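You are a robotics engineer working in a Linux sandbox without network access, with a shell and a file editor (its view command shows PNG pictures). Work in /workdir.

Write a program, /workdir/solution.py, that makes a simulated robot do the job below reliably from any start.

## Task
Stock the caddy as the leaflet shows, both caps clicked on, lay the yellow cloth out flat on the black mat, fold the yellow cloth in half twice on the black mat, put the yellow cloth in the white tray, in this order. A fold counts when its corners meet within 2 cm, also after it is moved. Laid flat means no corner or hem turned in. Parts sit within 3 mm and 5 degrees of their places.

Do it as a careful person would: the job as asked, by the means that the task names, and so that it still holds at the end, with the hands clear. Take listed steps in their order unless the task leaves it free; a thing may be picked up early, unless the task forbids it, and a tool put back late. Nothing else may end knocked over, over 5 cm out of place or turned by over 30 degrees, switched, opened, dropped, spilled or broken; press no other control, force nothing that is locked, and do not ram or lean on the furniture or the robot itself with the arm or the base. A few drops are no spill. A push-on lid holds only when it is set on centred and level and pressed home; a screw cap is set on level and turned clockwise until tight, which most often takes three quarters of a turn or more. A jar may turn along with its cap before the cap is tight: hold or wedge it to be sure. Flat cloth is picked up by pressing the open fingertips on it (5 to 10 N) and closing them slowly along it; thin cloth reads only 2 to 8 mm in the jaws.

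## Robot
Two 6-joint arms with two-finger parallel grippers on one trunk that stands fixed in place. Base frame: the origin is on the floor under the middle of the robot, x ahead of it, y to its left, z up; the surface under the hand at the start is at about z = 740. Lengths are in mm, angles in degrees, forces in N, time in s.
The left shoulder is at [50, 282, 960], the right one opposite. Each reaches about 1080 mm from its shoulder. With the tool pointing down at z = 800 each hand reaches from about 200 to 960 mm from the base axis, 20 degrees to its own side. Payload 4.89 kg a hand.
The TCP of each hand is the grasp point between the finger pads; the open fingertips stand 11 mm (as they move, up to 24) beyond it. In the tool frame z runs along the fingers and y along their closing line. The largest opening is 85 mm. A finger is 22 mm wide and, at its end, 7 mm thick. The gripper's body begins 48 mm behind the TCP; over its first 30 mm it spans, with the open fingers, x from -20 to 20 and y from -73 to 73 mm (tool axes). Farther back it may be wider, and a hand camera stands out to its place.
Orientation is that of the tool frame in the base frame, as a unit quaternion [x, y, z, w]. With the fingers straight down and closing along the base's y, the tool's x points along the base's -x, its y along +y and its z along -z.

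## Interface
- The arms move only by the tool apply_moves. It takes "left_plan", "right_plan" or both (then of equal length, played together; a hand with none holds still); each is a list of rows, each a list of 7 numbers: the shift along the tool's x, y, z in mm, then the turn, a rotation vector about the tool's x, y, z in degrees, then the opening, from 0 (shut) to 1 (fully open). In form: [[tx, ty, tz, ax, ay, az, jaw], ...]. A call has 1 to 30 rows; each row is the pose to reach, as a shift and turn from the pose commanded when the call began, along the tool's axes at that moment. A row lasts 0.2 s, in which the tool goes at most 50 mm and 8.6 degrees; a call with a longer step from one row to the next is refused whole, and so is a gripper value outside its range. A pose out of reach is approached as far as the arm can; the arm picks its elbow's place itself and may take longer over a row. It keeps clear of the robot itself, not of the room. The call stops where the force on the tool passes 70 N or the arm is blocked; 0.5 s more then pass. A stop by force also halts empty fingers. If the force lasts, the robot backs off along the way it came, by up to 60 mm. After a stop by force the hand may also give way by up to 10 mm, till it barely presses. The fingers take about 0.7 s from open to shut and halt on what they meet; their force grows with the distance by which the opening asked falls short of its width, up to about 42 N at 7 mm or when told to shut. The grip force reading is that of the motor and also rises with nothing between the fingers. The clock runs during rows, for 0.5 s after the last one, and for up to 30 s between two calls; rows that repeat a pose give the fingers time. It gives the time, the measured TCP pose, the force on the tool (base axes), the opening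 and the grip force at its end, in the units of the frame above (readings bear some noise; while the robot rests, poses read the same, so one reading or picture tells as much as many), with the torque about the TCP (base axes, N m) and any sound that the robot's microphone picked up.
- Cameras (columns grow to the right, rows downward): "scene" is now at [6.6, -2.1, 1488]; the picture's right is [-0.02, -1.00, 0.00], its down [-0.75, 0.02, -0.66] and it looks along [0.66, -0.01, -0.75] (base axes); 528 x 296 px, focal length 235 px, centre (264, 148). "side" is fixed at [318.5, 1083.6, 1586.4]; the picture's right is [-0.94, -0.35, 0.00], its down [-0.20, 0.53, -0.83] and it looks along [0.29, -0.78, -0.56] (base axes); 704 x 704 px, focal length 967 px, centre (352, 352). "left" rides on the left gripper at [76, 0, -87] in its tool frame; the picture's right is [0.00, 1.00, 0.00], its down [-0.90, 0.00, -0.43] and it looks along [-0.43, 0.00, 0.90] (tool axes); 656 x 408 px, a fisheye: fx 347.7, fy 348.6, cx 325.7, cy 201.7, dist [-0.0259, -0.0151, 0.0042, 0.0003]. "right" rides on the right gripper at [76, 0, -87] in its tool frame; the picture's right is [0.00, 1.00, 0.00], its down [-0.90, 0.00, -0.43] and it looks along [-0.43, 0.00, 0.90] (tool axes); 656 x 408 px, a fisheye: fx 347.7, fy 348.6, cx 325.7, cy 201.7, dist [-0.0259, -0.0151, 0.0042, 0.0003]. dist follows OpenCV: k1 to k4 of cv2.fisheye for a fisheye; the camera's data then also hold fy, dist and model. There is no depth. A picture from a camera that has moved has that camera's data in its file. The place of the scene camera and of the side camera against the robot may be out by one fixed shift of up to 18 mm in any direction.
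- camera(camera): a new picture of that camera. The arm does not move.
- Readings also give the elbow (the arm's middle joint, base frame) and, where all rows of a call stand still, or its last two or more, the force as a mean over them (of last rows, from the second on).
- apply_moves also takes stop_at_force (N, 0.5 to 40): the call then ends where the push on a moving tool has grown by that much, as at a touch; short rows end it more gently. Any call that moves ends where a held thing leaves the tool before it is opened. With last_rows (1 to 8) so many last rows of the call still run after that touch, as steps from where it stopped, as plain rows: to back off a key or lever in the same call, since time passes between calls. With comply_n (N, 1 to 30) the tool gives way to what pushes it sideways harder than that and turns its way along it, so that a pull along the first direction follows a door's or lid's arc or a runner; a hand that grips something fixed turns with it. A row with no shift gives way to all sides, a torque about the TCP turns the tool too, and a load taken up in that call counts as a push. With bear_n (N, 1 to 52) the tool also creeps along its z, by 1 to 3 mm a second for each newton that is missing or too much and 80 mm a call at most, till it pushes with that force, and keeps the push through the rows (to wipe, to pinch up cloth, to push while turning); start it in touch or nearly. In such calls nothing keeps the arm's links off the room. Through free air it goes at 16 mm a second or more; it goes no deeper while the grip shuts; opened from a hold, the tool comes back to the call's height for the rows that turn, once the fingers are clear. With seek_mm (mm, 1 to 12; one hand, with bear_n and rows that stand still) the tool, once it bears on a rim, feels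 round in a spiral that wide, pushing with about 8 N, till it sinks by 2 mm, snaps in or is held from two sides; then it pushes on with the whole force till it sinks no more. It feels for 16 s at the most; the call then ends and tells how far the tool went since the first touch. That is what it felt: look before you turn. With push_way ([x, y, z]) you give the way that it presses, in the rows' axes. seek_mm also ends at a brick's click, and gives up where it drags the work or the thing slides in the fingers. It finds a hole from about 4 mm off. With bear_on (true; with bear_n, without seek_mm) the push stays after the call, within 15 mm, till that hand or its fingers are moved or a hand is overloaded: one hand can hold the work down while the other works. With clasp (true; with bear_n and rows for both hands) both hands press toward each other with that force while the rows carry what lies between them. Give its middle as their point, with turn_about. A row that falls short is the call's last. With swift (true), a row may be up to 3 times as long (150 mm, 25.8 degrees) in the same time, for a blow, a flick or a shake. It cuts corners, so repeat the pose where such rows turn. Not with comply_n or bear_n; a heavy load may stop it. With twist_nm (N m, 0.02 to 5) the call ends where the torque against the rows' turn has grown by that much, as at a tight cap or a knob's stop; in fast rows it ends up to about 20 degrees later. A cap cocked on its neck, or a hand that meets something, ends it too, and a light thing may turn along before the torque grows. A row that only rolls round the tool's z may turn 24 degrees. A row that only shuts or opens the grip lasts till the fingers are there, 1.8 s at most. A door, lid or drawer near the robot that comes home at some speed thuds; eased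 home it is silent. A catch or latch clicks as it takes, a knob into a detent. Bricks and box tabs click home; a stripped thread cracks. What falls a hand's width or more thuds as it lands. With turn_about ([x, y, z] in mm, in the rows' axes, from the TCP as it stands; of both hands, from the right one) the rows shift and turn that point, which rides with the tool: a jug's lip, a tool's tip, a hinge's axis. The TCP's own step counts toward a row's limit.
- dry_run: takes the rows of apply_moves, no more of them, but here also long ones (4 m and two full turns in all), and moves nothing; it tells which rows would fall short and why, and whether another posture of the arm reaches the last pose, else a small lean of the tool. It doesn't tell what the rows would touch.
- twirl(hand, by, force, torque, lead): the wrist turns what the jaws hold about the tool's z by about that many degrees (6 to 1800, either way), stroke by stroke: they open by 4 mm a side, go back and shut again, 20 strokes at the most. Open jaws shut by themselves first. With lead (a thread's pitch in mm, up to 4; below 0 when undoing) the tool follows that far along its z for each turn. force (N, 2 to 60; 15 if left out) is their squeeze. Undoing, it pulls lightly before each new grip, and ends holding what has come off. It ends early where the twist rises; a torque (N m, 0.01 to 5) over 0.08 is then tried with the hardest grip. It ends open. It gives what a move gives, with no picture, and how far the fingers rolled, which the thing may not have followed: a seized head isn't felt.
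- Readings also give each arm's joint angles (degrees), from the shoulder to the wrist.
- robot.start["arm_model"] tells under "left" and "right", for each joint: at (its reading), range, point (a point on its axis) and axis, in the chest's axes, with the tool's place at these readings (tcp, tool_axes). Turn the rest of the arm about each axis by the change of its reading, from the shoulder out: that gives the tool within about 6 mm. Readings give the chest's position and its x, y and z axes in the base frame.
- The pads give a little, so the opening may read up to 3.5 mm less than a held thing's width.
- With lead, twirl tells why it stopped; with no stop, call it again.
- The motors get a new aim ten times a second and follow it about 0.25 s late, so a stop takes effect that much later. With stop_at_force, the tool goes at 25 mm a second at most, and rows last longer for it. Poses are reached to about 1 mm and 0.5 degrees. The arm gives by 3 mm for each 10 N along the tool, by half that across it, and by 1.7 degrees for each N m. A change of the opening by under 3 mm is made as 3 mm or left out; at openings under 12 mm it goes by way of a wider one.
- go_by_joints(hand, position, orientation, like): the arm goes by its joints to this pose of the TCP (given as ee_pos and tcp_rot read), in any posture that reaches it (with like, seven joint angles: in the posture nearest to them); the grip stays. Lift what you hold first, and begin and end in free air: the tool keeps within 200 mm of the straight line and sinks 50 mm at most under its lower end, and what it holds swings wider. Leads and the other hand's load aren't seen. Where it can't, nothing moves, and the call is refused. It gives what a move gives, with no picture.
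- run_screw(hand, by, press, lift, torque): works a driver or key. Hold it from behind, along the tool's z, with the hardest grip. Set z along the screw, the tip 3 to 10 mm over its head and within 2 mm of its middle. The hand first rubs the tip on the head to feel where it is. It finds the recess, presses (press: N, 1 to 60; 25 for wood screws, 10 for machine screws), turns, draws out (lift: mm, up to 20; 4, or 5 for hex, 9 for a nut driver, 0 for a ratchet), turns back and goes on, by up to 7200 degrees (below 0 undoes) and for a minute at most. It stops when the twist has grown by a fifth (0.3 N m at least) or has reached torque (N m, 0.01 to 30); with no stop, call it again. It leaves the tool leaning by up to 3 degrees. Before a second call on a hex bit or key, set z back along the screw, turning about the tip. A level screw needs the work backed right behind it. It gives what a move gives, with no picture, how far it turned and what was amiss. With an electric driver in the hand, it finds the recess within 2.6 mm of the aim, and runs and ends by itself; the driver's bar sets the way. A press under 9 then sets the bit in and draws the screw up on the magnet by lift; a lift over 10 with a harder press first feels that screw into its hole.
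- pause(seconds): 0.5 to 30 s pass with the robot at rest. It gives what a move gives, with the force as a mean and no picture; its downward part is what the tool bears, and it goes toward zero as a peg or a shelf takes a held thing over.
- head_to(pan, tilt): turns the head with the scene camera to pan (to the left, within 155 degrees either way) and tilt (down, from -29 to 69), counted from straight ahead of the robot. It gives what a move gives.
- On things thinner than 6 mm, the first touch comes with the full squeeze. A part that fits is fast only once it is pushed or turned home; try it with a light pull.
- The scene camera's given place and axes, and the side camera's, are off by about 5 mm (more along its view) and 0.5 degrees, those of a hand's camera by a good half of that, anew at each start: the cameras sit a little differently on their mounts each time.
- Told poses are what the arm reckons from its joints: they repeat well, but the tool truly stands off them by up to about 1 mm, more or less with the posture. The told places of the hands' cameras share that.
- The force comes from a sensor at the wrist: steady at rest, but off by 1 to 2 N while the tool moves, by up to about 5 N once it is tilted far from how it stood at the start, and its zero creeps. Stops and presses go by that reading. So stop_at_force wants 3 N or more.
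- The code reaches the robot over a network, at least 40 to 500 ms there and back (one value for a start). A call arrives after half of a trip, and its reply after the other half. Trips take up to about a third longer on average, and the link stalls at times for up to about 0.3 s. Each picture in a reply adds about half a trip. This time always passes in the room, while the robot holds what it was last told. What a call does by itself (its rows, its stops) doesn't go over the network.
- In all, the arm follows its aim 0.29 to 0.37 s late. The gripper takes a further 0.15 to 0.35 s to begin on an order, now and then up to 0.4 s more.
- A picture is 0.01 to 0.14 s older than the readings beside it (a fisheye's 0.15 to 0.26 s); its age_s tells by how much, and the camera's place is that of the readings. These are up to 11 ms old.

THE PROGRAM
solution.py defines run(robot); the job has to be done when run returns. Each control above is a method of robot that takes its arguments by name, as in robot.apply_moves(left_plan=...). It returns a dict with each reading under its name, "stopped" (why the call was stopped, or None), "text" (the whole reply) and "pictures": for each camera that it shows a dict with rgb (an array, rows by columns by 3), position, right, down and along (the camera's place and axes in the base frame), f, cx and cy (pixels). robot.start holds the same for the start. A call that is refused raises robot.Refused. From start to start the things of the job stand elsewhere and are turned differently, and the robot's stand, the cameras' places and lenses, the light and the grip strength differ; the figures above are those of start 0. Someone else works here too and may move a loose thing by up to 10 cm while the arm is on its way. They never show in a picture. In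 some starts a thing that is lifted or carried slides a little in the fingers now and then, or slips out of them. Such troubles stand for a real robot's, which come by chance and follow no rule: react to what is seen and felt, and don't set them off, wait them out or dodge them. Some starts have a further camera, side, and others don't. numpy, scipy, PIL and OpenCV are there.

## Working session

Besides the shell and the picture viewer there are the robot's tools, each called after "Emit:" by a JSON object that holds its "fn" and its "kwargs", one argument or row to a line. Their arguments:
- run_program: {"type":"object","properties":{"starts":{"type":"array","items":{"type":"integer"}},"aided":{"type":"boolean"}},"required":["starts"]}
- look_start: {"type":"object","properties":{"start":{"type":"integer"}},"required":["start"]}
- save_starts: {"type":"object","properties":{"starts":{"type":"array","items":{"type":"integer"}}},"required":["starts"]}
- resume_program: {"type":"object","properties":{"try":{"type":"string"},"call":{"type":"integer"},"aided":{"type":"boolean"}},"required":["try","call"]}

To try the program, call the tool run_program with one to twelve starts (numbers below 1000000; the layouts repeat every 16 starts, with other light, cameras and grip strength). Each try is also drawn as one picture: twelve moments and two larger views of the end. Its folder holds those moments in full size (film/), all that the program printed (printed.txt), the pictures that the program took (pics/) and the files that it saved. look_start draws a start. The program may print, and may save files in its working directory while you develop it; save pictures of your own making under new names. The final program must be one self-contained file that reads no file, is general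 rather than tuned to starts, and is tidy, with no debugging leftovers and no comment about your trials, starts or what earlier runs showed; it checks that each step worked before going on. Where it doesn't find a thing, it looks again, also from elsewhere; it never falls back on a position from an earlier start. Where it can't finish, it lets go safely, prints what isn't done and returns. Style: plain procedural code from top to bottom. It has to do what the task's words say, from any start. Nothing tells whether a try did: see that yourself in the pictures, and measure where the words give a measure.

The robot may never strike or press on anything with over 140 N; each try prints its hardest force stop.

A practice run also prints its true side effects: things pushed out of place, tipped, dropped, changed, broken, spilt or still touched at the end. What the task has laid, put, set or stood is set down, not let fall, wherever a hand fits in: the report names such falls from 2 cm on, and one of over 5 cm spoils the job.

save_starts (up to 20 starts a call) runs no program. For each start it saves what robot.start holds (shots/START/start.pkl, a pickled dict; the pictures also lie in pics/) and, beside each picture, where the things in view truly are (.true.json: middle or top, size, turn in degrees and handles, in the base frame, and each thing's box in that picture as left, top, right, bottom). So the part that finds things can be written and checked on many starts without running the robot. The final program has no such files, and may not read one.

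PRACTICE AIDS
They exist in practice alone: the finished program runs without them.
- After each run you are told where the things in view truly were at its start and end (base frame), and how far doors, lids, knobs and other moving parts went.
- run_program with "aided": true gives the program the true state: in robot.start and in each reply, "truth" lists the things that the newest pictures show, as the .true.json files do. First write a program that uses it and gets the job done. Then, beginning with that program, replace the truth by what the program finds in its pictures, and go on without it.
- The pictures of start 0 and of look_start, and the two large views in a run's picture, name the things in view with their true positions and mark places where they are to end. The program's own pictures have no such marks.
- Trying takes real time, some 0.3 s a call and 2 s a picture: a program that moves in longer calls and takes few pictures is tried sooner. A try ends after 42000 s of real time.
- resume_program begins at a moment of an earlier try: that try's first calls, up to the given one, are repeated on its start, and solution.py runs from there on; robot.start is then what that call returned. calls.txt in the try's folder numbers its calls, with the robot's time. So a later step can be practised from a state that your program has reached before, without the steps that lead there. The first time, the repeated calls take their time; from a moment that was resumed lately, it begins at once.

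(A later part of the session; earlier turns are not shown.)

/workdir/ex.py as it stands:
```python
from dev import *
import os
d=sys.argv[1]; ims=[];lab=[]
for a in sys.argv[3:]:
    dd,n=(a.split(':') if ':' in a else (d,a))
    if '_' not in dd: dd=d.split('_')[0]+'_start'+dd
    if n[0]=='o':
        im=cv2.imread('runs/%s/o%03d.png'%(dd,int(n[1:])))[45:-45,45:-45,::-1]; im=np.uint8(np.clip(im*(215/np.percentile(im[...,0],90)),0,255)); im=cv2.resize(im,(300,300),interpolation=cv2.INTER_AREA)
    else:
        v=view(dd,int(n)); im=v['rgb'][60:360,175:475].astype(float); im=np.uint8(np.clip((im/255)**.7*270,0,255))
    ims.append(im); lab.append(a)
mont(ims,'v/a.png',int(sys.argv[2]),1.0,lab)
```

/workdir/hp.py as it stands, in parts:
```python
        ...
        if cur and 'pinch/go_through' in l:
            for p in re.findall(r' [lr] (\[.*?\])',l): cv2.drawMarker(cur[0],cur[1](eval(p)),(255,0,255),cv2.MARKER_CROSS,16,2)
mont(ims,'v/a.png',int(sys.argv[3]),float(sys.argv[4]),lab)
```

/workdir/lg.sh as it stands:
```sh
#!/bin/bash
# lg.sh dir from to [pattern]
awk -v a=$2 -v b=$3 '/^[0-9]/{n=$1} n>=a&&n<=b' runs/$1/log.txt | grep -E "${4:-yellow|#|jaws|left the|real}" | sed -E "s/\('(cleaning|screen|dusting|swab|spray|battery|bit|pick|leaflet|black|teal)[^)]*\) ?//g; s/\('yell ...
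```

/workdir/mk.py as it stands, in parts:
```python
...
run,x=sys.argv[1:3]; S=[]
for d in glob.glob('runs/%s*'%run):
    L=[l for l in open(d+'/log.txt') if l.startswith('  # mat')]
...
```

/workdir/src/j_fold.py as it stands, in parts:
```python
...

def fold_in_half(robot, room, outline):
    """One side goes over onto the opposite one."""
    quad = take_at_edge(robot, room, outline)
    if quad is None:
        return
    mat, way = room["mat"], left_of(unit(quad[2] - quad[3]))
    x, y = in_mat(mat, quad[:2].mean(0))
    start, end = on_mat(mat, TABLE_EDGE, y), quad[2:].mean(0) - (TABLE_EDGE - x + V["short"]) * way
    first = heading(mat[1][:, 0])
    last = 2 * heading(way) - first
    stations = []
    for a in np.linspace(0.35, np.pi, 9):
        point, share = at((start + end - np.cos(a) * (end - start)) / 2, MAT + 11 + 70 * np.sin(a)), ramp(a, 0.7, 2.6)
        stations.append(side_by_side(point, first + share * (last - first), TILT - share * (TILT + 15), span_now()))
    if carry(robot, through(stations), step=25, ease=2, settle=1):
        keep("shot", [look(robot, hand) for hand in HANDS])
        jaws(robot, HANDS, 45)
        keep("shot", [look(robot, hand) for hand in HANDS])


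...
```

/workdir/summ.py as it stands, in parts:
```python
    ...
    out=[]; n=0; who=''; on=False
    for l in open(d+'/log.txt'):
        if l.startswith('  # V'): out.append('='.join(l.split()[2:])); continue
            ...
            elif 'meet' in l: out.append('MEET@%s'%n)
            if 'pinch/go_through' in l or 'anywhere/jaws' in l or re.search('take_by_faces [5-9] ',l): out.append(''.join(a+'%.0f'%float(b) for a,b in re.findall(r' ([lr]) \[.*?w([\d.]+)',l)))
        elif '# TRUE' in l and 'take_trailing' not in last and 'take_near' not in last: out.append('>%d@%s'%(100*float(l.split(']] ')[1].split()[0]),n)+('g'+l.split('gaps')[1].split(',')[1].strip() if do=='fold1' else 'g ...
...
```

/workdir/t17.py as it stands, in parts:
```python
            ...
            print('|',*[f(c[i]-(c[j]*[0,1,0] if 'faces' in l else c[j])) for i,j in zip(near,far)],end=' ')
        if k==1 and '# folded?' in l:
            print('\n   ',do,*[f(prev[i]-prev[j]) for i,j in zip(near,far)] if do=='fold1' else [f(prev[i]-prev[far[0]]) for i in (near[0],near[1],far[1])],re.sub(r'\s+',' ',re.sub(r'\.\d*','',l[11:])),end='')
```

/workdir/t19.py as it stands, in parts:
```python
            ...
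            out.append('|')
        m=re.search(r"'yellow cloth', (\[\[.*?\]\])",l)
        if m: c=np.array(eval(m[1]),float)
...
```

```bash
cd /workdir && cat > t22.py <<'E'
# corner motion in fold N (mat frame): t22.py RUN fold1|fold2|tray
import sys,re,glob,numpy as np
for d in sorted(sum([glob.glob('runs/%s*'%a) for a in sys.argv[2:]],[])):
    L=open(d+'/log.txt').read().splitlines(); s=int(d.split('start')[1])%16
    yaw=np.radians([-1,2,-4,7,4,3,-7,0,6,2,2,0,3,0,-7,6][s]); R=np.array([[np.cos(yaw),np.sin(yaw),0],[-np.sin(yaw),np.cos(yaw),0],[0,0,1]])
    on=False; S={}; c=None
    for l in L+['  # DO']:
        if '# DO' in l:
            if on and 'held' in S:
                a=S['pre']; o=np.argsort(-a[:,0]); far,near=o[:2],o[2:]
                if sys.argv[1]=='fold1':
                    far=far[np.argsort(-a[far,1])]; near=near[np.argsort(-a[near,1])]
                    f=lambda k:(S[k][near]-S[k][far]*[1,1,0]-[0,0,743]).round().astype(int).tolist()
                    print(d[5:].replace('_start',':'),'farmove',(S['held'][far]-a[far]).round().astype(int).tolist(),'in jaws',(S['shut'][near]-H).round().astype(int).tolist(),'held',f('held'),'end',f('end'),'farz',(S['end'][far,2]-743).astype(int))
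                else:
                    far=far[np.argsort(a[far,2])]; near=near[np.argsort(a[near,2])]; ref=a[far].mean(0)*[1,1,0]+[0,0,743]
                    f=lambda k,i:(S[k][i]-ref).round().astype(int).tolist()
                    print(d[5:].replace('_start',':'),'far',f('pre',far),'near',(a[near]-ref+[290,0,0]).round().astype(int).tolist(),'jaws',(S['shut'][near]-H[1]).round().astype(int).tolist(),'| held',f('held',far),f('held',near),'| end',f('end',far),f('end',near))
            on=sys.argv[1] in l; S={}
        m=re.search(r"'yellow cloth', (\[\[.*?\]\])",l)
        if m: c=np.array(eval(m[1]),float)@R.T
        if not on: continue
        if '# edge' in l: S['pre']=c
        if re.search('take_by_faces [5-9] ',l): H=np.array([eval(p) for p in re.findall(r' [lr] (\[.*?\])',l)])@R.T+[14,0,-20]
        if 'CAM' in l and 'take_by_faces' in l: S['shut']=c
        if 'CAM' in l and 'fold_in_half' in l and 'held' not in S: S['held']=c
        if '# folded?' in l: S['end']=c
E
python3 t22.py fold2 088 | sed 's/, /,/g'; python3 t22.py fold1 088 | sed 's/, /,/g'
```

```text
088:224 far [[2,4,1],[-2,-4,2]] near [[5,-12,-15],[-2,-12,-4]] jaws [[-11,-17,12],[-14,-16,18]] | held [[-5,4,1],[-7,-2,3]] [[-22,4,25],[-20,5,30]] | end [[-4,4,0],[-7,-2,2]] [[-1,4,7],[4,6,2]]
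088:225 far [[2,5,0],[-2,-5,1]] near [[1,-7,-16],[2,-9,-14]] jaws [[-14,-18,20],[-14,-21,22]] | held [[-5,15,0],[-9,10,5]] [[-20,3,37],[-18,1,37]] | end [[-4,15,0],[-7,11,1]] [[7,5,4],[13,3,3]]
088:227 far [[4,6,0],[-4,-6,12]] near [[5,-17,-6],[2,-16,4]] jaws [[-9,-19,13],[-10,-16,17]] | held [[-1,2,0],[-7,-10,8]] [[-18,-3,26],[-17,0,27]] | end [[-2,2,0],[-6,-11,7]] [[-3,-5,10],[3,-2,2]]
088:229 far [[2,1,0],[-2,-1,3]] near [[1,-17,-13],[2,-13,-9]] jaws [[-9,-19,14],[-10,-14,15]] | held [[-2,-2,0],[-5,-3,7]] [[-23,2,26],[-22,7,27]] | end [[-2,-2,0],[-4,-4,4]] [[0,4,8],[2,8,8]]
088:231 far [[2,4,0],[-2,-4,1]] near [[3,-20,-14],[2,-20,-12]] jaws [[-12,-17,15],[-12,-18,17]] | held [[-2,2,0],[-5,-6,3]] [[-20,4,29],[-19,2,28]] | end [[-2,0,0],[-6,-8,1]] [[2,2,10],[4,2,9]]
088:232 far [[3,3,0],[-3,-3,0]] near [[3,-16,-13],[-3,-14,-1]] jaws [[-10,-15,12],[-12,-9,18]] | held [[-4,-1,0],[-9,-8,1]] [[-19,7,26],[-17,12,31]] | end [[-4,-1,0],[-8,-8,0]] [[2,6,7],[8,11,0]]
088:233 far [[2,6,1],[-2,-6,4]] near [[0,-13,-8],[0,-15,-2]] jaws [[-8,-14,11],[-8,-16,13]] | held [[-3,4,2],[-7,-8,8]] [[-19,6,24],[-18,4,25]] | end [[-3,3,1],[-5,-9,2]] [[0,8,6],[4,6,4]]
088:233 far [[4,7,0],[-4,-7,0]] near [[3,-8,-12],[-4,-5,-6]] jaws [[-9,-19,13],[-13,-14,19]] | held [[-3,4,0],[-11,-10,1]] [[-16,-3,27],[-14,2,32]] | end [[-1,4,0],[-10,-10,0]] [[3,-3,8],[12,2,0]]
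088:234 far [[5,8,0],[-5,-8,0]] near [[5,-13,-12],[-4,-11,-5]] jaws [[-11,-20,15],[-15,-16,22]] | held [[3,6,1],[-1,-5,0]] [[-17,1,31],[-14,4,37]] | end [[3,4,0],[-2,-7,0]] [[2,-3,8],[13,1,0]]
088:235 far [[2,5,0],[-2,-5,0]] near [[6,-18,-17],[-2,-18,-1]] jaws [[0,-15,-1],[-14,-13,21]] | held [[-8,-3,0],[-12,-12,4]] [[-26,3,9],[-20,6,32]] | end [[-6,-3,0],[-4,-11,1]] [[-6,4,18],[10,5,0]]
088:236 far [[2,7,0],[-2,-7,8]] near [[10,-7,-14],[1,-10,-2]] jaws [[3,-12,-6],[-17,-17,16]] | held [[-2,7,0],[-6,-5,10]] [[-22,7,9],[-13,0,33]] | end [[-2,6,0],[-4,-6,3]] [[-17,7,19],[12,0,2]]
088:239 far [[4,10,0],[-4,-10,0]] near [[3,-12,-11],[-6,-11,-2]] jaws [[-8,-15,9],[-14,-13,23]] | held [[-3,6,0],[-8,-12,2]] [[-22,-5,23],[-15,2,37]] | end [[-2,6,0],[-9,-12,0]] [[-6,0,15],[11,0,0]]
088:224 farmove [[-5,0,0],[-5,0,-1]] in jaws [[-12,9,19],[-12,-13,16]] held [[-16,-7,31],[-16,2,29]] end [[5,-4,1],[2,1,3]] farz [1 0]
088:225 farmove [[-5,0,0],[-4,0,1]] in jaws [[-14,4,20],[-12,-11,18]] held [[-15,-9,35],[-15,4,30]] end [[8,-3,2],[3,1,1]] farz [0 0]
088:227 farmove [[-11,4,0],[-2,7,1]] in jaws [[-7,6,10],[-14,-3,20]] held [[-14,-13,22],[-18,3,34]] end [[9,-7,13],[0,-1,9]] farz [0 2]
088:229 farmove [[-5,-1,0],[-4,0,1]] in jaws [[-15,8,21],[-12,-6,17]] held [[-19,-9,35],[-18,8,29]] end [[2,-3,3],[-3,7,2]] farz [0 0]
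088:231 farmove [[-10,4,0],[-4,3,0]] in jaws [[-10,6,16],[-13,-10,17]] held [[-14,-10,28],[-17,4,30]] end [[6,-4,1],[1,3,2]] farz [0 1]
088:232 farmove [[-4,2,0],[-1,2,0]] in jaws [[-13,10,18],[-15,-11,21]] held [[-16,-7,30],[-18,3,36]] end [[6,-5,0],[-1,1,6]] farz [0 0]
088:233 farmove [[-9,1,0],[-3,1,-1]] in jaws [[-13,14,17],[-14,-6,20]] held [[-9,-3,31],[-14,5,34]] end [[11,-3,8],[4,1,5]] farz [1 1]
088:233 farmove [[-9,1,0],[-4,1,1]] in jaws [[-11,6,15],[-13,-10,20]] held [[-9,-12,28],[-20,1,33]] end [[13,-9,0],[-2,-4,5]] farz [0 0]
088:234 farmove [[-13,3,0],[-1,4,0]] in jaws [[-11,9,16],[-14,-10,21]] held [[-7,-12,28],[-16,2,36]] end [[15,-11,0],[0,-5,2]] farz [0 0]
088:235 farmove [[-4,0,0],[-5,-3,0]] in jaws [[-13,11,19],[-11,-10,16]] held [[-17,-5,32],[-17,4,29]] end [[7,-2,0],[-1,2,8]] farz [0 0]
088:236 farmove [[-8,4,0],[0,-1,0]] in jaws [[-11,14,15],[-15,-8,22]] held [[-8,-4,28],[-16,2,35]] end [[12,-4,8],[4,0,4]] farz [0 0]
088:239 farmove [[-16,5,0],[-2,4,0]] in jaws [[-12,11,16],[-14,-9,21]] held [[-4,-8,29],[-15,1,35]] end [[18,-7,0],[3,-2,6]] farz [0 0]
```

```bash
cd /workdir && ./lg.sh 088_start239 262 286 'yellow|edge|faces|carry'; ./lg.sh 088_start234 282 300 'yellow|edge'; python3 ex.py 088_start239 4 o264 270 274 277 234:o284 234:290 234:294 234:297
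```

```text
  # edge [17.58 20.74] -51.10 (-70,10)
265 take_by_faces/go_through 20 t504 2s l [346,136,800] F[0,0,1] w80.3 g0 r [373,-128,800] F[0,0,2] w79.9 g0  
266 CAM right take_side/take_by_faces
269 CAM left take_side/take_by_faces [[651,-122,744],[364,-142,730],[332,146,738],[627,170,743]],0.99,748.0)
270 CAM right take_side/take_by_faces
271 take_side/take_by_faces 17 t514 9s l [341,133,769] F[-1,-1,0] w13.3 g0 r [368,-126,769] F[0,0,2] w10.4 g0  
272 take_side/take_by_faces 5 t516 3s l [336,133,766] F[0,-1,2] w1.9 g21 r [364,-127,766] F[0,-1,3] w1.9 g21  
273 CAM left take_side/take_by_faces [[648,-119,744],[365,-137,767],[337,145,763],[610,173,743]],0.98,767.0)
274 CAM right take_side/take_by_faces
275 carry/go_through 16 t520 13s l [610,153,775] F[0,0,1] w1.9 g21 r [632,-109,776] F[0,-1,-1] w1.9 g21  
276 CAM left fold_and_put_away/fold_in_half [[649,-118,744],[634,-119,778],[608,165,772],[611,173,743]],0,778.0)
279 CAM left fold_and_put_away/fold_in_half [[649,-118,744],[648,-120,760],[627,167,760],[611,173,743]],0.51,760.0)
284 CAM right stand_back/see_cloth [[649,-118,743],[652,-120,749],[630,168,743],[611,173,743]],0.52,757.0)
  # edge [-124.61 -269.98] -205.17 (-70,10)
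282 CAM right stand_back/see_cloth [[692,-191,743],[397,-189,735],[389,97,737],[685,103,743]],0.98,748.0)
  # edge [18.76 20.67] -48.65 (-70,10)
289 CAM left take_side/take_by_faces [[692,-191,743],[399,-189,735],[389,97,737],[685,103,743]],0.98,748.0)
293 CAM left take_side/take_by_faces [[688,-188,743],[405,-186,767],[396,95,763],[671,106,743]],0.97,767.0)
296 CAM left fold_and_put_away/fold_in_half [[691,-187,743],[675,-186,779],[665,94,771],[672,106,743]],0.49,779.0)
299 CAM left fold_and_put_away/fold_in_half [[691,-187,743],[691,-192,745],[684,95,760],[672,106,744]],0,760.0)
```

View /workdir/v/a.png

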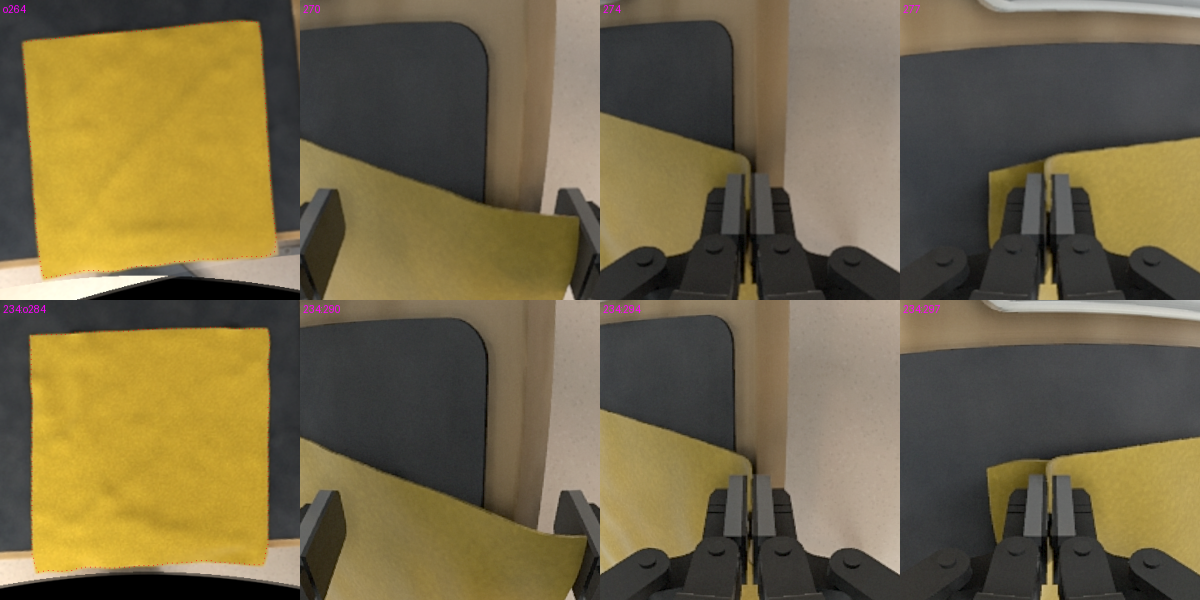

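```bash
cd /workdir && ls && wc -l src/*.py && cat src/a_head.py src/b_motion.py
```

```text
M17.pkl
build.py
ch.py
crop.py
cs.sh
cz.py
dev.py
e.sh
ed.py
ex.py
fake.py
hp.py
kin.py
lg.sh
lib0.py
lst.py
m0.npy
mk.py
mont.py
oc.py
om.py
pics
pk.py
pst.py
rs.sh
runs
sh.sh
shots
solution.py
src
src_old1
src_old2
src_old3
src_old4
src_old5
src_old6
start0
summ.py
sv.py
t1.py
t10.py
t11.py
t12.py
t13.py
t14.py
t15.py
t16.py
t17.py
t18.py
t19.py
t2.py
t20.py
t21.py
t22.py
t3.py
t4.py
t5.py
t6.py
t7.py
t8.py
t9.py
top.py
tr.py
v
x_cloth.py
x_drop.py
x_e1.py
x_e2.py
x_e3.py
x_e4.py
x_edge.py
x_flip.py
x_lib.py
x_mid.py
x_p2.py
x_tmp.py
  100 src/a_head.py
   79 src/b_motion.py
  274 src/c_vision.py
  152 src/d_parts.py
  348 src/e_caddy.py
  140 src/f_outline.py
  151 src/g_handle.py
  140 src/h_edge.py
  193 src/i_spread.py
   88 src/j_fold.py
   17 src/x_main.py
   54 src/z_debug.py
 1736 total
"""Stock the cleaning caddy, then lay the yellow cloth flat, fold it twice and put it in the tray."""
import cv2
import numpy as np
from scipy.optimize import least_squares
from scipy.spatial.transform import Rotation

TABLE = 740.0
MAT = 742.0
UP = np.array([0.0, 0.0, 1.0])
HANDS = ("left", "right")
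SIDE = {"left": 1, "right": -1}
ARM_BASE = {hand: np.array([60.0, 420.0 * side]) for hand, side in SIDE.items()}
WRIST_OFFSET = 133.0
FULL = 85.0  # widest opening of the jaws
CAMERA = np.array([76.0, 0.0, -87.0])  # place of a hand's camera in its tool frame

now = {}    # the latest readings
asked = {}  # the opening last asked of each hand, mm
mount = {}  # how each hand's camera sits off its told place: shift in mm, turn in degrees
neutral = {}  # the mat's colour in each hand's camera, which all other colours are judged against


class Stuck(Exception):
    """A step of the job can't be finished."""


# ---------------------------------------------------------------- geometry

def unit(v):
    v = np.asarray(v, float)
    return v / np.maximum(np.linalg.norm(v, axis=-1, keepdims=True), 1e-9)


def length(v):
    return np.linalg.norm(v, axis=-1)


def heading(v):
    return np.degrees(np.arctan2(v[1], v[0]))


def toward(angle):
    a = np.radians(angle)
    return np.stack([np.cos(a), np.sin(a)], -1)


def wrap(angle, period=360):
    return (angle + period / 2) % period - period / 2


def at(xy, z):
    """Points with the given plan position at height z."""
    xy = np.asarray(xy, float)[..., :2]
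    return np.concatenate([xy, np.broadcast_to(z, xy.shape[:-1])[..., None]], -1)


def turn(rotvec):
    return Rotation.from_rotvec(np.array(rotvec, float), degrees=True).as_matrix()


def rotvec(matrix):
    return Rotation.from_matrix(matrix).as_rotvec(degrees=True)


def swing(a, b):
    """The shortest turn that takes direction a to direction b."""
    axis = np.cross(a, b)
    return turn(unit(axis) * np.degrees(np.arctan2(length(axis), np.dot(a, b))))


def down(yaw, pitch=0.0):
    """Tool pointing down. Its camera looks toward yaw, and a negative pitch leans the fingers that way."""
    return turn(UP * yaw) @ turn([0, pitch, 0]) @ np.diag([-1.0, 1.0, -1.0])


def middle_yaw(hand, place):
    """The yaw at which the wrist is in the middle of its range when the tool points down at this place."""
    out = np.asarray(place)[:2] - ARM_BASE[hand]
    return heading(out) + SIDE[hand] * np.degrees(np.arcsin(min(1, WRIST_OFFSET / length(out))))


def lean_and_yaw(hand, place, axes):
    lean = swing(-UP, axes[:, 2])
    middle = middle_yaw(hand, place)
    return np.r_[rotvec(lean), middle + wrap(heading(-(lean.T @ axes)[:, 0]) - middle)]


def overreach(hand, place, pointing=-UP):
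    """By how much a place of the TCP, with the fingers pointing this way, is out of reach."""
    return length(place - 265 * (pointing + UP) - at(ARM_BASE[hand], 670)) - 912


def tip(opening):
    """How far the fingertips stand beyond the TCP."""
    return np.sqrt(57.15 ** 2 - (opening / 2 - 5.8) ** 2) - 32.8


def ramp(value, zero, one):
    return np.clip((value - zero) / (one - zero), 0, 1)


# ---------------------------------------------------------------- moving

def pose(hand, readings=now):
    return np.array(readings[hand + "_ee_pos"], float), Rotation.from_quat(readings[hand + "_tcp_rot"]).as_matrix()


def note(reply):
    now.clear()
    now.update(reply)


def fell_short(reply):
    return any("approached as far" in key for key in reply)


def as_rows(path, place, axes):
    return [[*map(float, (p - place) @ axes), *map(float, rotvec(axes.T @ a)), float(w / FULL)] for p, a, w in path]


def play(robot, paths, **options):
    """Run one path of (place, axes, opening) a hand. True if it ran to its end."""
    for first in range(0, len(next(iter(paths.values()))), 30):
        plans = {hand + "_plan": as_rows(path[first:first + 30], *(path[first - 1][:2] if first else pose(hand)))
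                 for hand, path in paths.items()}
        asked.update({hand: path[:first + 30][-1][2] for hand, path in paths.items()})
        note(robot.apply_moves(**plans, **options))
        if now["stopped"] or fell_short(now):
            return False
    return True


def go_through(robot, ways, step=45, ease=1, settle=0, **options):
    """Take each hand through its list of goals (place, axes, opening); what is None or left out stays as it is."""
    knots, openings = {}, dict(asked)
    for hand, goals in ways.items():
        state = [*pose(hand), asked[hand]]
        knots[hand] = []
        for goal in [(), *goals]:
            state = [old if new is None else new for old, new in zip(state, (*goal, None, None, None))]
            knots[hand].append(np.r_[state[0], lean_and_yaw(hand, *state[:2])])
        openings[hand] = state[2]
    spans = np.diff(list(knots.values()), axis=1)
    rows = np.maximum(length(spans[..., :3]) / step, (length(spans[..., 3:6]) + np.abs(spans[..., 6])) / 8.2).max(0)
    times = np.r_[0, np.cumsum(rows + 1e-6)]
    count = int(np.ceil(times[-1]))
    ticks = times[-1] * np.r_[np.cumsum(np.convolve(np.ones(count) / count, np.ones(ease) / ease)), np.ones(settle)]
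    paths = {}
    for hand in ways:
        states = np.transpose([np.interp(ticks, times, column) for column in np.transpose(knots[hand])])
        paths[hand] = [(v[:3], turn(v[3:6]) @ down(v[6]), openings[hand]) for v in states]
    return play(robot, paths, **options)


def go_all(robot, goals, **options):
    return go_through(robot, {hand: [goal] for hand, goal in goals.items()}, **options)


def go(robot, hand, place=None, axes=None, opening=None, **options):
    return go_all(robot, {hand: (place, axes, opening)}, **options)


def shift(robot, hand, by, **options):
    return go(robot, hand, pose(hand)[0] + by, **options)


def rise(robot, hands, z, **options):
    low = {hand: (at(pose(hand)[0], z),) for hand in hands if pose(hand)[0][2] < z - 3}
    return not low or go_all(robot, low, **options)


def jaws(robot, hands, opening):
    return play(robot, {hand: [(*pose(hand), opening)] for hand in hands})


def park(robot, hands):
    rise(robot, hands, 900)
    go_all(robot, {hand: ([430, 440 * SIDE[hand], 1000], down(0), FULL) for hand in hands})
```

```bash
cd /workdir && cat src/f_outline.py src/g_handle.py
```

```text
# ---------------------------------------------------------------- seeing the cloth

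CLOTH = 290.0  # the length of its sides


def left_of(v):
    return np.stack([-v[..., 1], v[..., 0]], -1)


def area_of(outline):
    return cv2.contourArea(np.float32(outline), True)


def depth_in(outline, point):
    """How far a point lies inside an outline; negative outside."""
    return cv2.pointPolygonTest(np.float32(outline), (float(point[0]), float(point[1])), True)


def trace_outline(views, low, high, z=MAT + 2):
    """The cloth's outline in plan, anticlockwise with a point every 2 mm, and whether all of it was in view."""
    grid = at(plan_grid(low, high, 1.5), z)
    seen = sum(shown(view, grid) for view in views)
    weights = [shown(view, grid) * unit(view["position"] - grid)[..., 2] ** 16 for view in views]
    yellow = sum(w * colour_at(view, "yellow", grid) for w, view in zip(weights, views)) / (sum(weights) + 1e-12)
    blobs = cv2.findContours(np.uint8(cv2.GaussianBlur(yellow, (0, 0), 0.7).T > 0.5), cv2.RETR_EXTERNAL, cv2.CHAIN_APPROX_NONE)[0]
    cells = max(blobs, key=cv2.contourArea)[:, 0] if blobs else None
    if cells is None or cv2.contourArea(cells) < 900:
        return None, False
    whole = (cv2.erode(np.uint8(seen > 0.5), np.ones((7, 7)))[tuple(cells.T)] == 0).sum() < 4
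    points = np.mean([np.roll(grid[tuple(cells.T)][:, :2], k, 0) for k in (-1, 0, 1)], 0)
    points = points if area_of(points) > 0 else points[::-1]
    along = np.r_[0, np.cumsum(length(np.diff(points, axis=0)))]
    return np.transpose([np.interp(np.arange(0, along[-1], 2), along, column) for column in points.T]), whole


def see_cloth(robot, mat, hand="right"):
    """The cloth's outline, from as many views as it takes to see all of it."""
    views, outline = [], None
    for x, y, pitch in ((-170, 50 * SIDE[hand], 5), (-10, 70 * SIDE[hand], 0), (50, -330, -12), (-170, -330, 5), (-60, 150, -10)):
        if hand == "right" or y > -200:
            rise(robot, [hand], 900)
            views.append(look_from(robot, hand, at(on_mat(mat, x, y), 1170), 0, pitch))
            outline, whole = trace_outline(views, mat[0][:2] - [330, 600], mat[0][:2] + [560, 450])
            if whole and len(views) > 1:
                break
    if outline is None:
        raise Stuck("the yellow cloth was not found")
    trace("outline", len(views), whole, area_of(outline) / CLOTH ** 2, in_mat(mat, outline).min(0), in_mat(mat, outline).max(0))
    keep("outline", (views, outline))
    return outline


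def corners_of(outline):
    """The outline's sharp corners: their index, place, the ways of the sides before and after, and their angle."""
    before, after = np.roll(outline, 18, 0) - outline, np.roll(outline, -18, 0) - outline
    angles = (heading(before.T) - heading(after.T)) % 360
    sharpest = angles <= np.min([np.roll(angles, k) for k in range(-12, 13)], 0)
    corners = []
    for i in np.flatnonzero(sharpest & (angles < 128)):
        sides = [outline[(i + way * np.arange(6, 31)) % len(outline)] for way in (-1, 1)]
        back, ahead = (unit(side[-8:].mean(0) - side[:8].mean(0)) for side in sides)
        corners.append(dict(index=i, place=outline[i], back=back, ahead=ahead, angle=(heading(back) - heading(ahead)) % 360))
    return corners


def stretch_of(outline, first, last):
    return outline[np.arange(first, first + (last - first) % len(outline) + 1) % len(outline)]


def quad_of(outline):
    """The corners, anticlockwise, of the four-sided figure whose sides best follow the outline."""
    corners = cv2.boxPoints(cv2.minAreaRect(np.float32(outline))).astype(float)
    corners = corners if area_of(corners) > 0 else corners[::-1]
    ends = [length(outline - corner).argmin() for corner in corners]
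    lines = []
    for k in range(4):
        side = stretch_of(outline, ends[k], ends[(k + 1) % 4])
        if len(side) < 20:
            return corners
        way, point = cv2.fitLine(np.float32(side[4:-4]), cv2.DIST_HUBER, 0, 0.01, 0.01).reshape(2, 2)
        lines.append(np.r_[left_of(way), -left_of(way) @ point])
    meets = np.cross(np.roll(lines, 1, 0), lines)
    return meets[:, :2] / meets[:, 2:] if np.abs(meets[:, 2]).min() > 0.5 else corners


def quad_toward(outline, way):
    """The outline's four corners, anticlockwise, beginning with the two that lie farthest back along a way."""
    quad = quad_of(outline)
    return np.roll(quad, -((quad + np.roll(quad, -1, 0)) @ way).argmin(), 0)


def sides_of(quad):
    return length(np.roll(quad, -1, 0) - quad)


def nearest_on(outline, point):
    return outline[length(outline - point).argmin()]


def turned_in(outline):
    """Where corners and hems fall short of the outline's four-sided figure: how far, the place, and the way outward."""
    quad, flaws = quad_of(outline), []
    for a, b in zip(quad, np.roll(quad, -1, 0)):
        flaws.append((-depth_in(outline, a), a, unit(a - quad.mean(0))))
        worst = min(np.linspace(a, b, 21)[4:-4], key=lambda point: depth_in(outline, point))
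        flaws.append((-depth_in(outline, worst), worst, left_of(unit(a - b))))
    trace("flat?", area_of(outline) / CLOTH ** 2, sides_of(quad), np.array([flaw[0] for flaw in flaws[1::2]]), np.array([flaw[0] for flaw in flaws[::2]]))
    return [flaw for flaw in flaws if flaw[0] > 10]


def on_the_mat(mat, outline):
    return outside_box(in_mat(mat, outline), *MAT_HALF).max() < -3


def lies_flat(outline):
    """Whether the whole cloth is spread out, with no corner or hem turned in."""
    return area_of(outline) > 0.96 * CLOTH ** 2 and sides_of(quad_of(outline)).min() > CLOTH - 10 and not turned_in(outline)


def lies_folded(outline, folds):
    """Whether the outline is that of the cloth folded in half so often. Layers that are askew make it too large."""
    quad = quad_of(outline)
    halves = CLOTH / 2 + 3
    surplus = np.sort(sides_of(quad)) - [halves, halves, *[CLOTH if folds == 1 else halves] * 2]
    ragged = max(abs(depth_in(quad, point)) for point in outline)
    blunt = max(-depth_in(outline, corner) for corner in quad)
    trace("folded?", folds, surplus, ragged, blunt)
    return -20 < surplus.min() and surplus.max() < 18 and ragged < 16 and blunt < 20


def still_there(view, outline, place):
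    """Whether the cloth near a place still lies as the outline has it."""
    spots = plan_grid(place[:2] - 70, place[:2] + 71, 10).reshape(-1, 2)
    depths = np.array([depth_in(outline, spot) for spot in spots])
    telling = (np.abs(depths) > 12) & (shown(view, at(spots, MAT)) > 0.9)
    agree = ((colour_at(view, "yellow", at(spots, MAT)) > 0.4) == (depths > 0))[telling]
    trace("still there", agree.mean(), len(agree))
    return agree.sum() >= 0.8 * len(agree)


# ---------------------------------------------------------------- handling the cloth

TRAY_HALF = 102.5
TRAY_RIM = 764.0
BITE = 32.0  # how much of a hem is gathered into the jaws


def tray_pattern(xy):
    out = outside_box(xy, TRAY_HALF, TRAY_HALF)
    return np.where((out > -30) & (out < 12), -np.sign(out), 0)


def tray_in(views, near):
    """The middle of the tray's rim and its axes, or None if the views don't show it near that place."""
    spot, yaw, score = match_plan(views, "white", TRAY_RIM, near - 280, near + 280, tray_pattern, 170, range(-44, 46, 2), 3)
    trace("tray", spot, yaw, score)
    return (at(spot, TRAY_RIM), turn(UP * yaw)) if score > 0.5 else None


def find_tray(robot, mat):
    for x, y in ((-70, -365), (-130, -440), (20, -300)):
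        spot = on_mat(mat, x, y)
        for _ in range(2):
            rise(robot, ["right"], 900)
            tray = tray_in([look_from(robot, "right", at(spot, 1120), 0, 22)], spot)
            if tray is None:
                break
            if length(tray[0][:2] - spot) < 50:
                return tray
            spot = tray[0][:2]
    raise Stuck("the white tray was not found")


def off_caddy(room, points):
    return outside_box(in_mat(room["caddy"], points), *CADDY_HALF)


def awkwardness(room, hand, points):
    """How far points lie out of a hand's reach, off the table or too near to what stands on it."""
    x, y = in_mat(room["mat"], points).T
    off_rim = np.abs(outside_box(in_mat(room["tray"], points), TRAY_HALF, TRAY_HALF))
    limits = [overreach(hand, at(points, 840)), -MAT_HALF[0] + 12 - x, x - np.where(y > -330, 220, 300), -480 - y,
              4 * (30 - off_rim), 4 * (60 - off_caddy(room, points))]
    return np.maximum(limits, 0).sum(0)


def fingertips(hand):
    place, axes = pose(hand)
    return place + axes[:, 2] * tip(0)


def tips_at(point, yaw, lean=(0.0, 0.0)):
    """The pose with the shut fingertips at a point and the hand leaning toward lean, whose length is in degrees."""
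    axes = turn(at(left_of(np.asarray(lean, float)), 0)) @ down(yaw)
    return point - axes[:, 2] * tip(0), axes


def grip_at(room, anchor, outward, liked=50):
    """A way to set the fingers on the cloth: the inner one at anchor, the outer one outward of it, and the yaw."""
    yaw = liked + wrap(heading(outward) + 90 - liked, 180)
    room_for_camera = [off_caddy(room, anchor + 20 * outward + side * CAMERA[0] * toward(yaw)) for side in (-1, 1)]
    return anchor, outward, yaw + 180 * (room_for_camera[0] < min(35, room_for_camera[1]))


def stance(grip, opening, z, drop):
    """The goal that has the inner fingertip over the grip's anchor at height z, and the outer one lower by drop."""
    anchor, outward, yaw = grip
    axes = tips_at(np.zeros(3), yaw, outward * np.degrees(drop / max(opening + 7, 23)))[1]
    return at(anchor, z) - axes[:, 2] * tip(opening) + axes[:, 1] * np.sign(axes[:2, 1] @ outward) * opening / 2, axes, opening


def hover(robot, grips, opening, drop):
    """Bring the fingers down to just over the cloth. True if nothing was in the way."""
    high = 900 if any(length(pose(hand)[0][:2] - grip[0]) > 90 for hand, grip in grips.items()) else 830
    rise(robot, grips, high)
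    ways = {hand: [stance(grip, opening, z, drop) for z in (high - 25, high - 35, MAT + 50)] for hand, grip in grips.items()}
    if not go_through(robot, ways, settle=1):
        return False
    go_all(robot, {hand: stance(grip, opening, MAT + 12, drop) for hand, grip in grips.items()}, step=5, stop_at_force=6)
    return all(pose(hand)[0][2] - tip(opening) < MAT + 18 for hand in grips)


def press_cloth(robot, hands, force):
    """Bear on the cloth till the fingertips have flattened it and sink no further."""
    for rows in (9, 4, 4, 4, 4):
        before = {hand: pose(hand)[0][2] for hand in hands}
        play(robot, {hand: [(*pose(hand), asked[hand])] * rows for hand in hands}, bear_n=force)
        if all(before[hand] - pose(hand)[0][2] < 0.6 and now[hand + "_force"][2] > force / 2 for hand in hands):
            break


def work_fingers(robot, grips, openings, drop):
    """Press the fingers on the cloth and take them through these openings, while the inner ones stay in their places."""
    first = openings[0]
    press_cloth(robot, grips, 7)
    levels = {hand: pose(hand)[0][2] - stance(grip, first, 0, drop)[0][2] for hand, grip in grips.items()}
    trace("levels", np.array(list(levels.values())) - MAT)
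    play(robot, {hand: [stance(grip, opening, levels[hand], drop) for opening in openings] for hand, grip in grips.items()}, bear_n=7)


def has_cloth(hand):
    return asked[hand] == 0 and now[hand + "_width"] > 0.4


def pinch(robot, outline, grips, drop=0.5):
    """Gather the cloth outward of each anchor into the jaws. True if all hands then hold it."""
    todo, opening = grips, BITE + 10
    for _ in range(2):
        if not hover(robot, todo, opening, drop):
            return False
        if todo is grips and not all(still_there(look(robot, hand), outline, grip[0]) for hand, grip in grips.items()):
            return False
        work_fingers(robot, todo, [*np.linspace(opening, 12, int(opening / 6)), 0, 0, 0, 0], drop)
        go_all(robot, {hand: (pose(hand)[0] + 12 * UP,) for hand in todo}, step=5)
        keep("shot", [look(robot, hand) for hand in todo])
        todo = {hand: (anchor - 8 * outward, outward, yaw) for hand, (anchor, outward, yaw) in todo.items() if not has_cloth(hand)}
        opening += 12
        if not todo:
            break
    return all(has_cloth(hand) for hand in grips)


def lift_off(robot, hands, z=830):
    """Raise open hands clear of the cloth. Cloth that drops off a finger stops the move, which is then taken up again."""
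    for _ in range(3):
        if rise(robot, hands, z, step=20):
            break


def through(stations):
    """The way of each hand through stations that give the goals of all."""
    return {hand: [station[hand] for station in stations] for hand in stations[0]}


def carry(robot, ways, **options):
    """Take the cloth through way points. True if the hands got there and still hold it."""
    return go_through(robot, ways, **options) and all(has_cloth(hand) for hand in ways)


def leave_cloth(robot, mat, hands):
    """Bring whatever cloth these hands hold down to the table, open them and lift them clear."""
    holding = [hand for hand in hands if has_cloth(hand)]
    if holding:
        over_table = {hand: pose(hand)[0] + mat[1][:, 0] * max(0, -195 - in_mat(mat, fingertips(hand))[0]) for hand in holding}
        go_all(robot, {hand: (at(place, min(place[2], 860)),) for hand, place in over_table.items()}, ease=2)
        go_all(robot, {hand: (at(place, min(place[2], 790)),) for hand, place in over_table.items()}, step=5, stop_at_force=5)
    if any(asked[hand] == 0 for hand in hands):
        jaws(robot, hands, 50)
    lift_off(robot, hands, 900)
```

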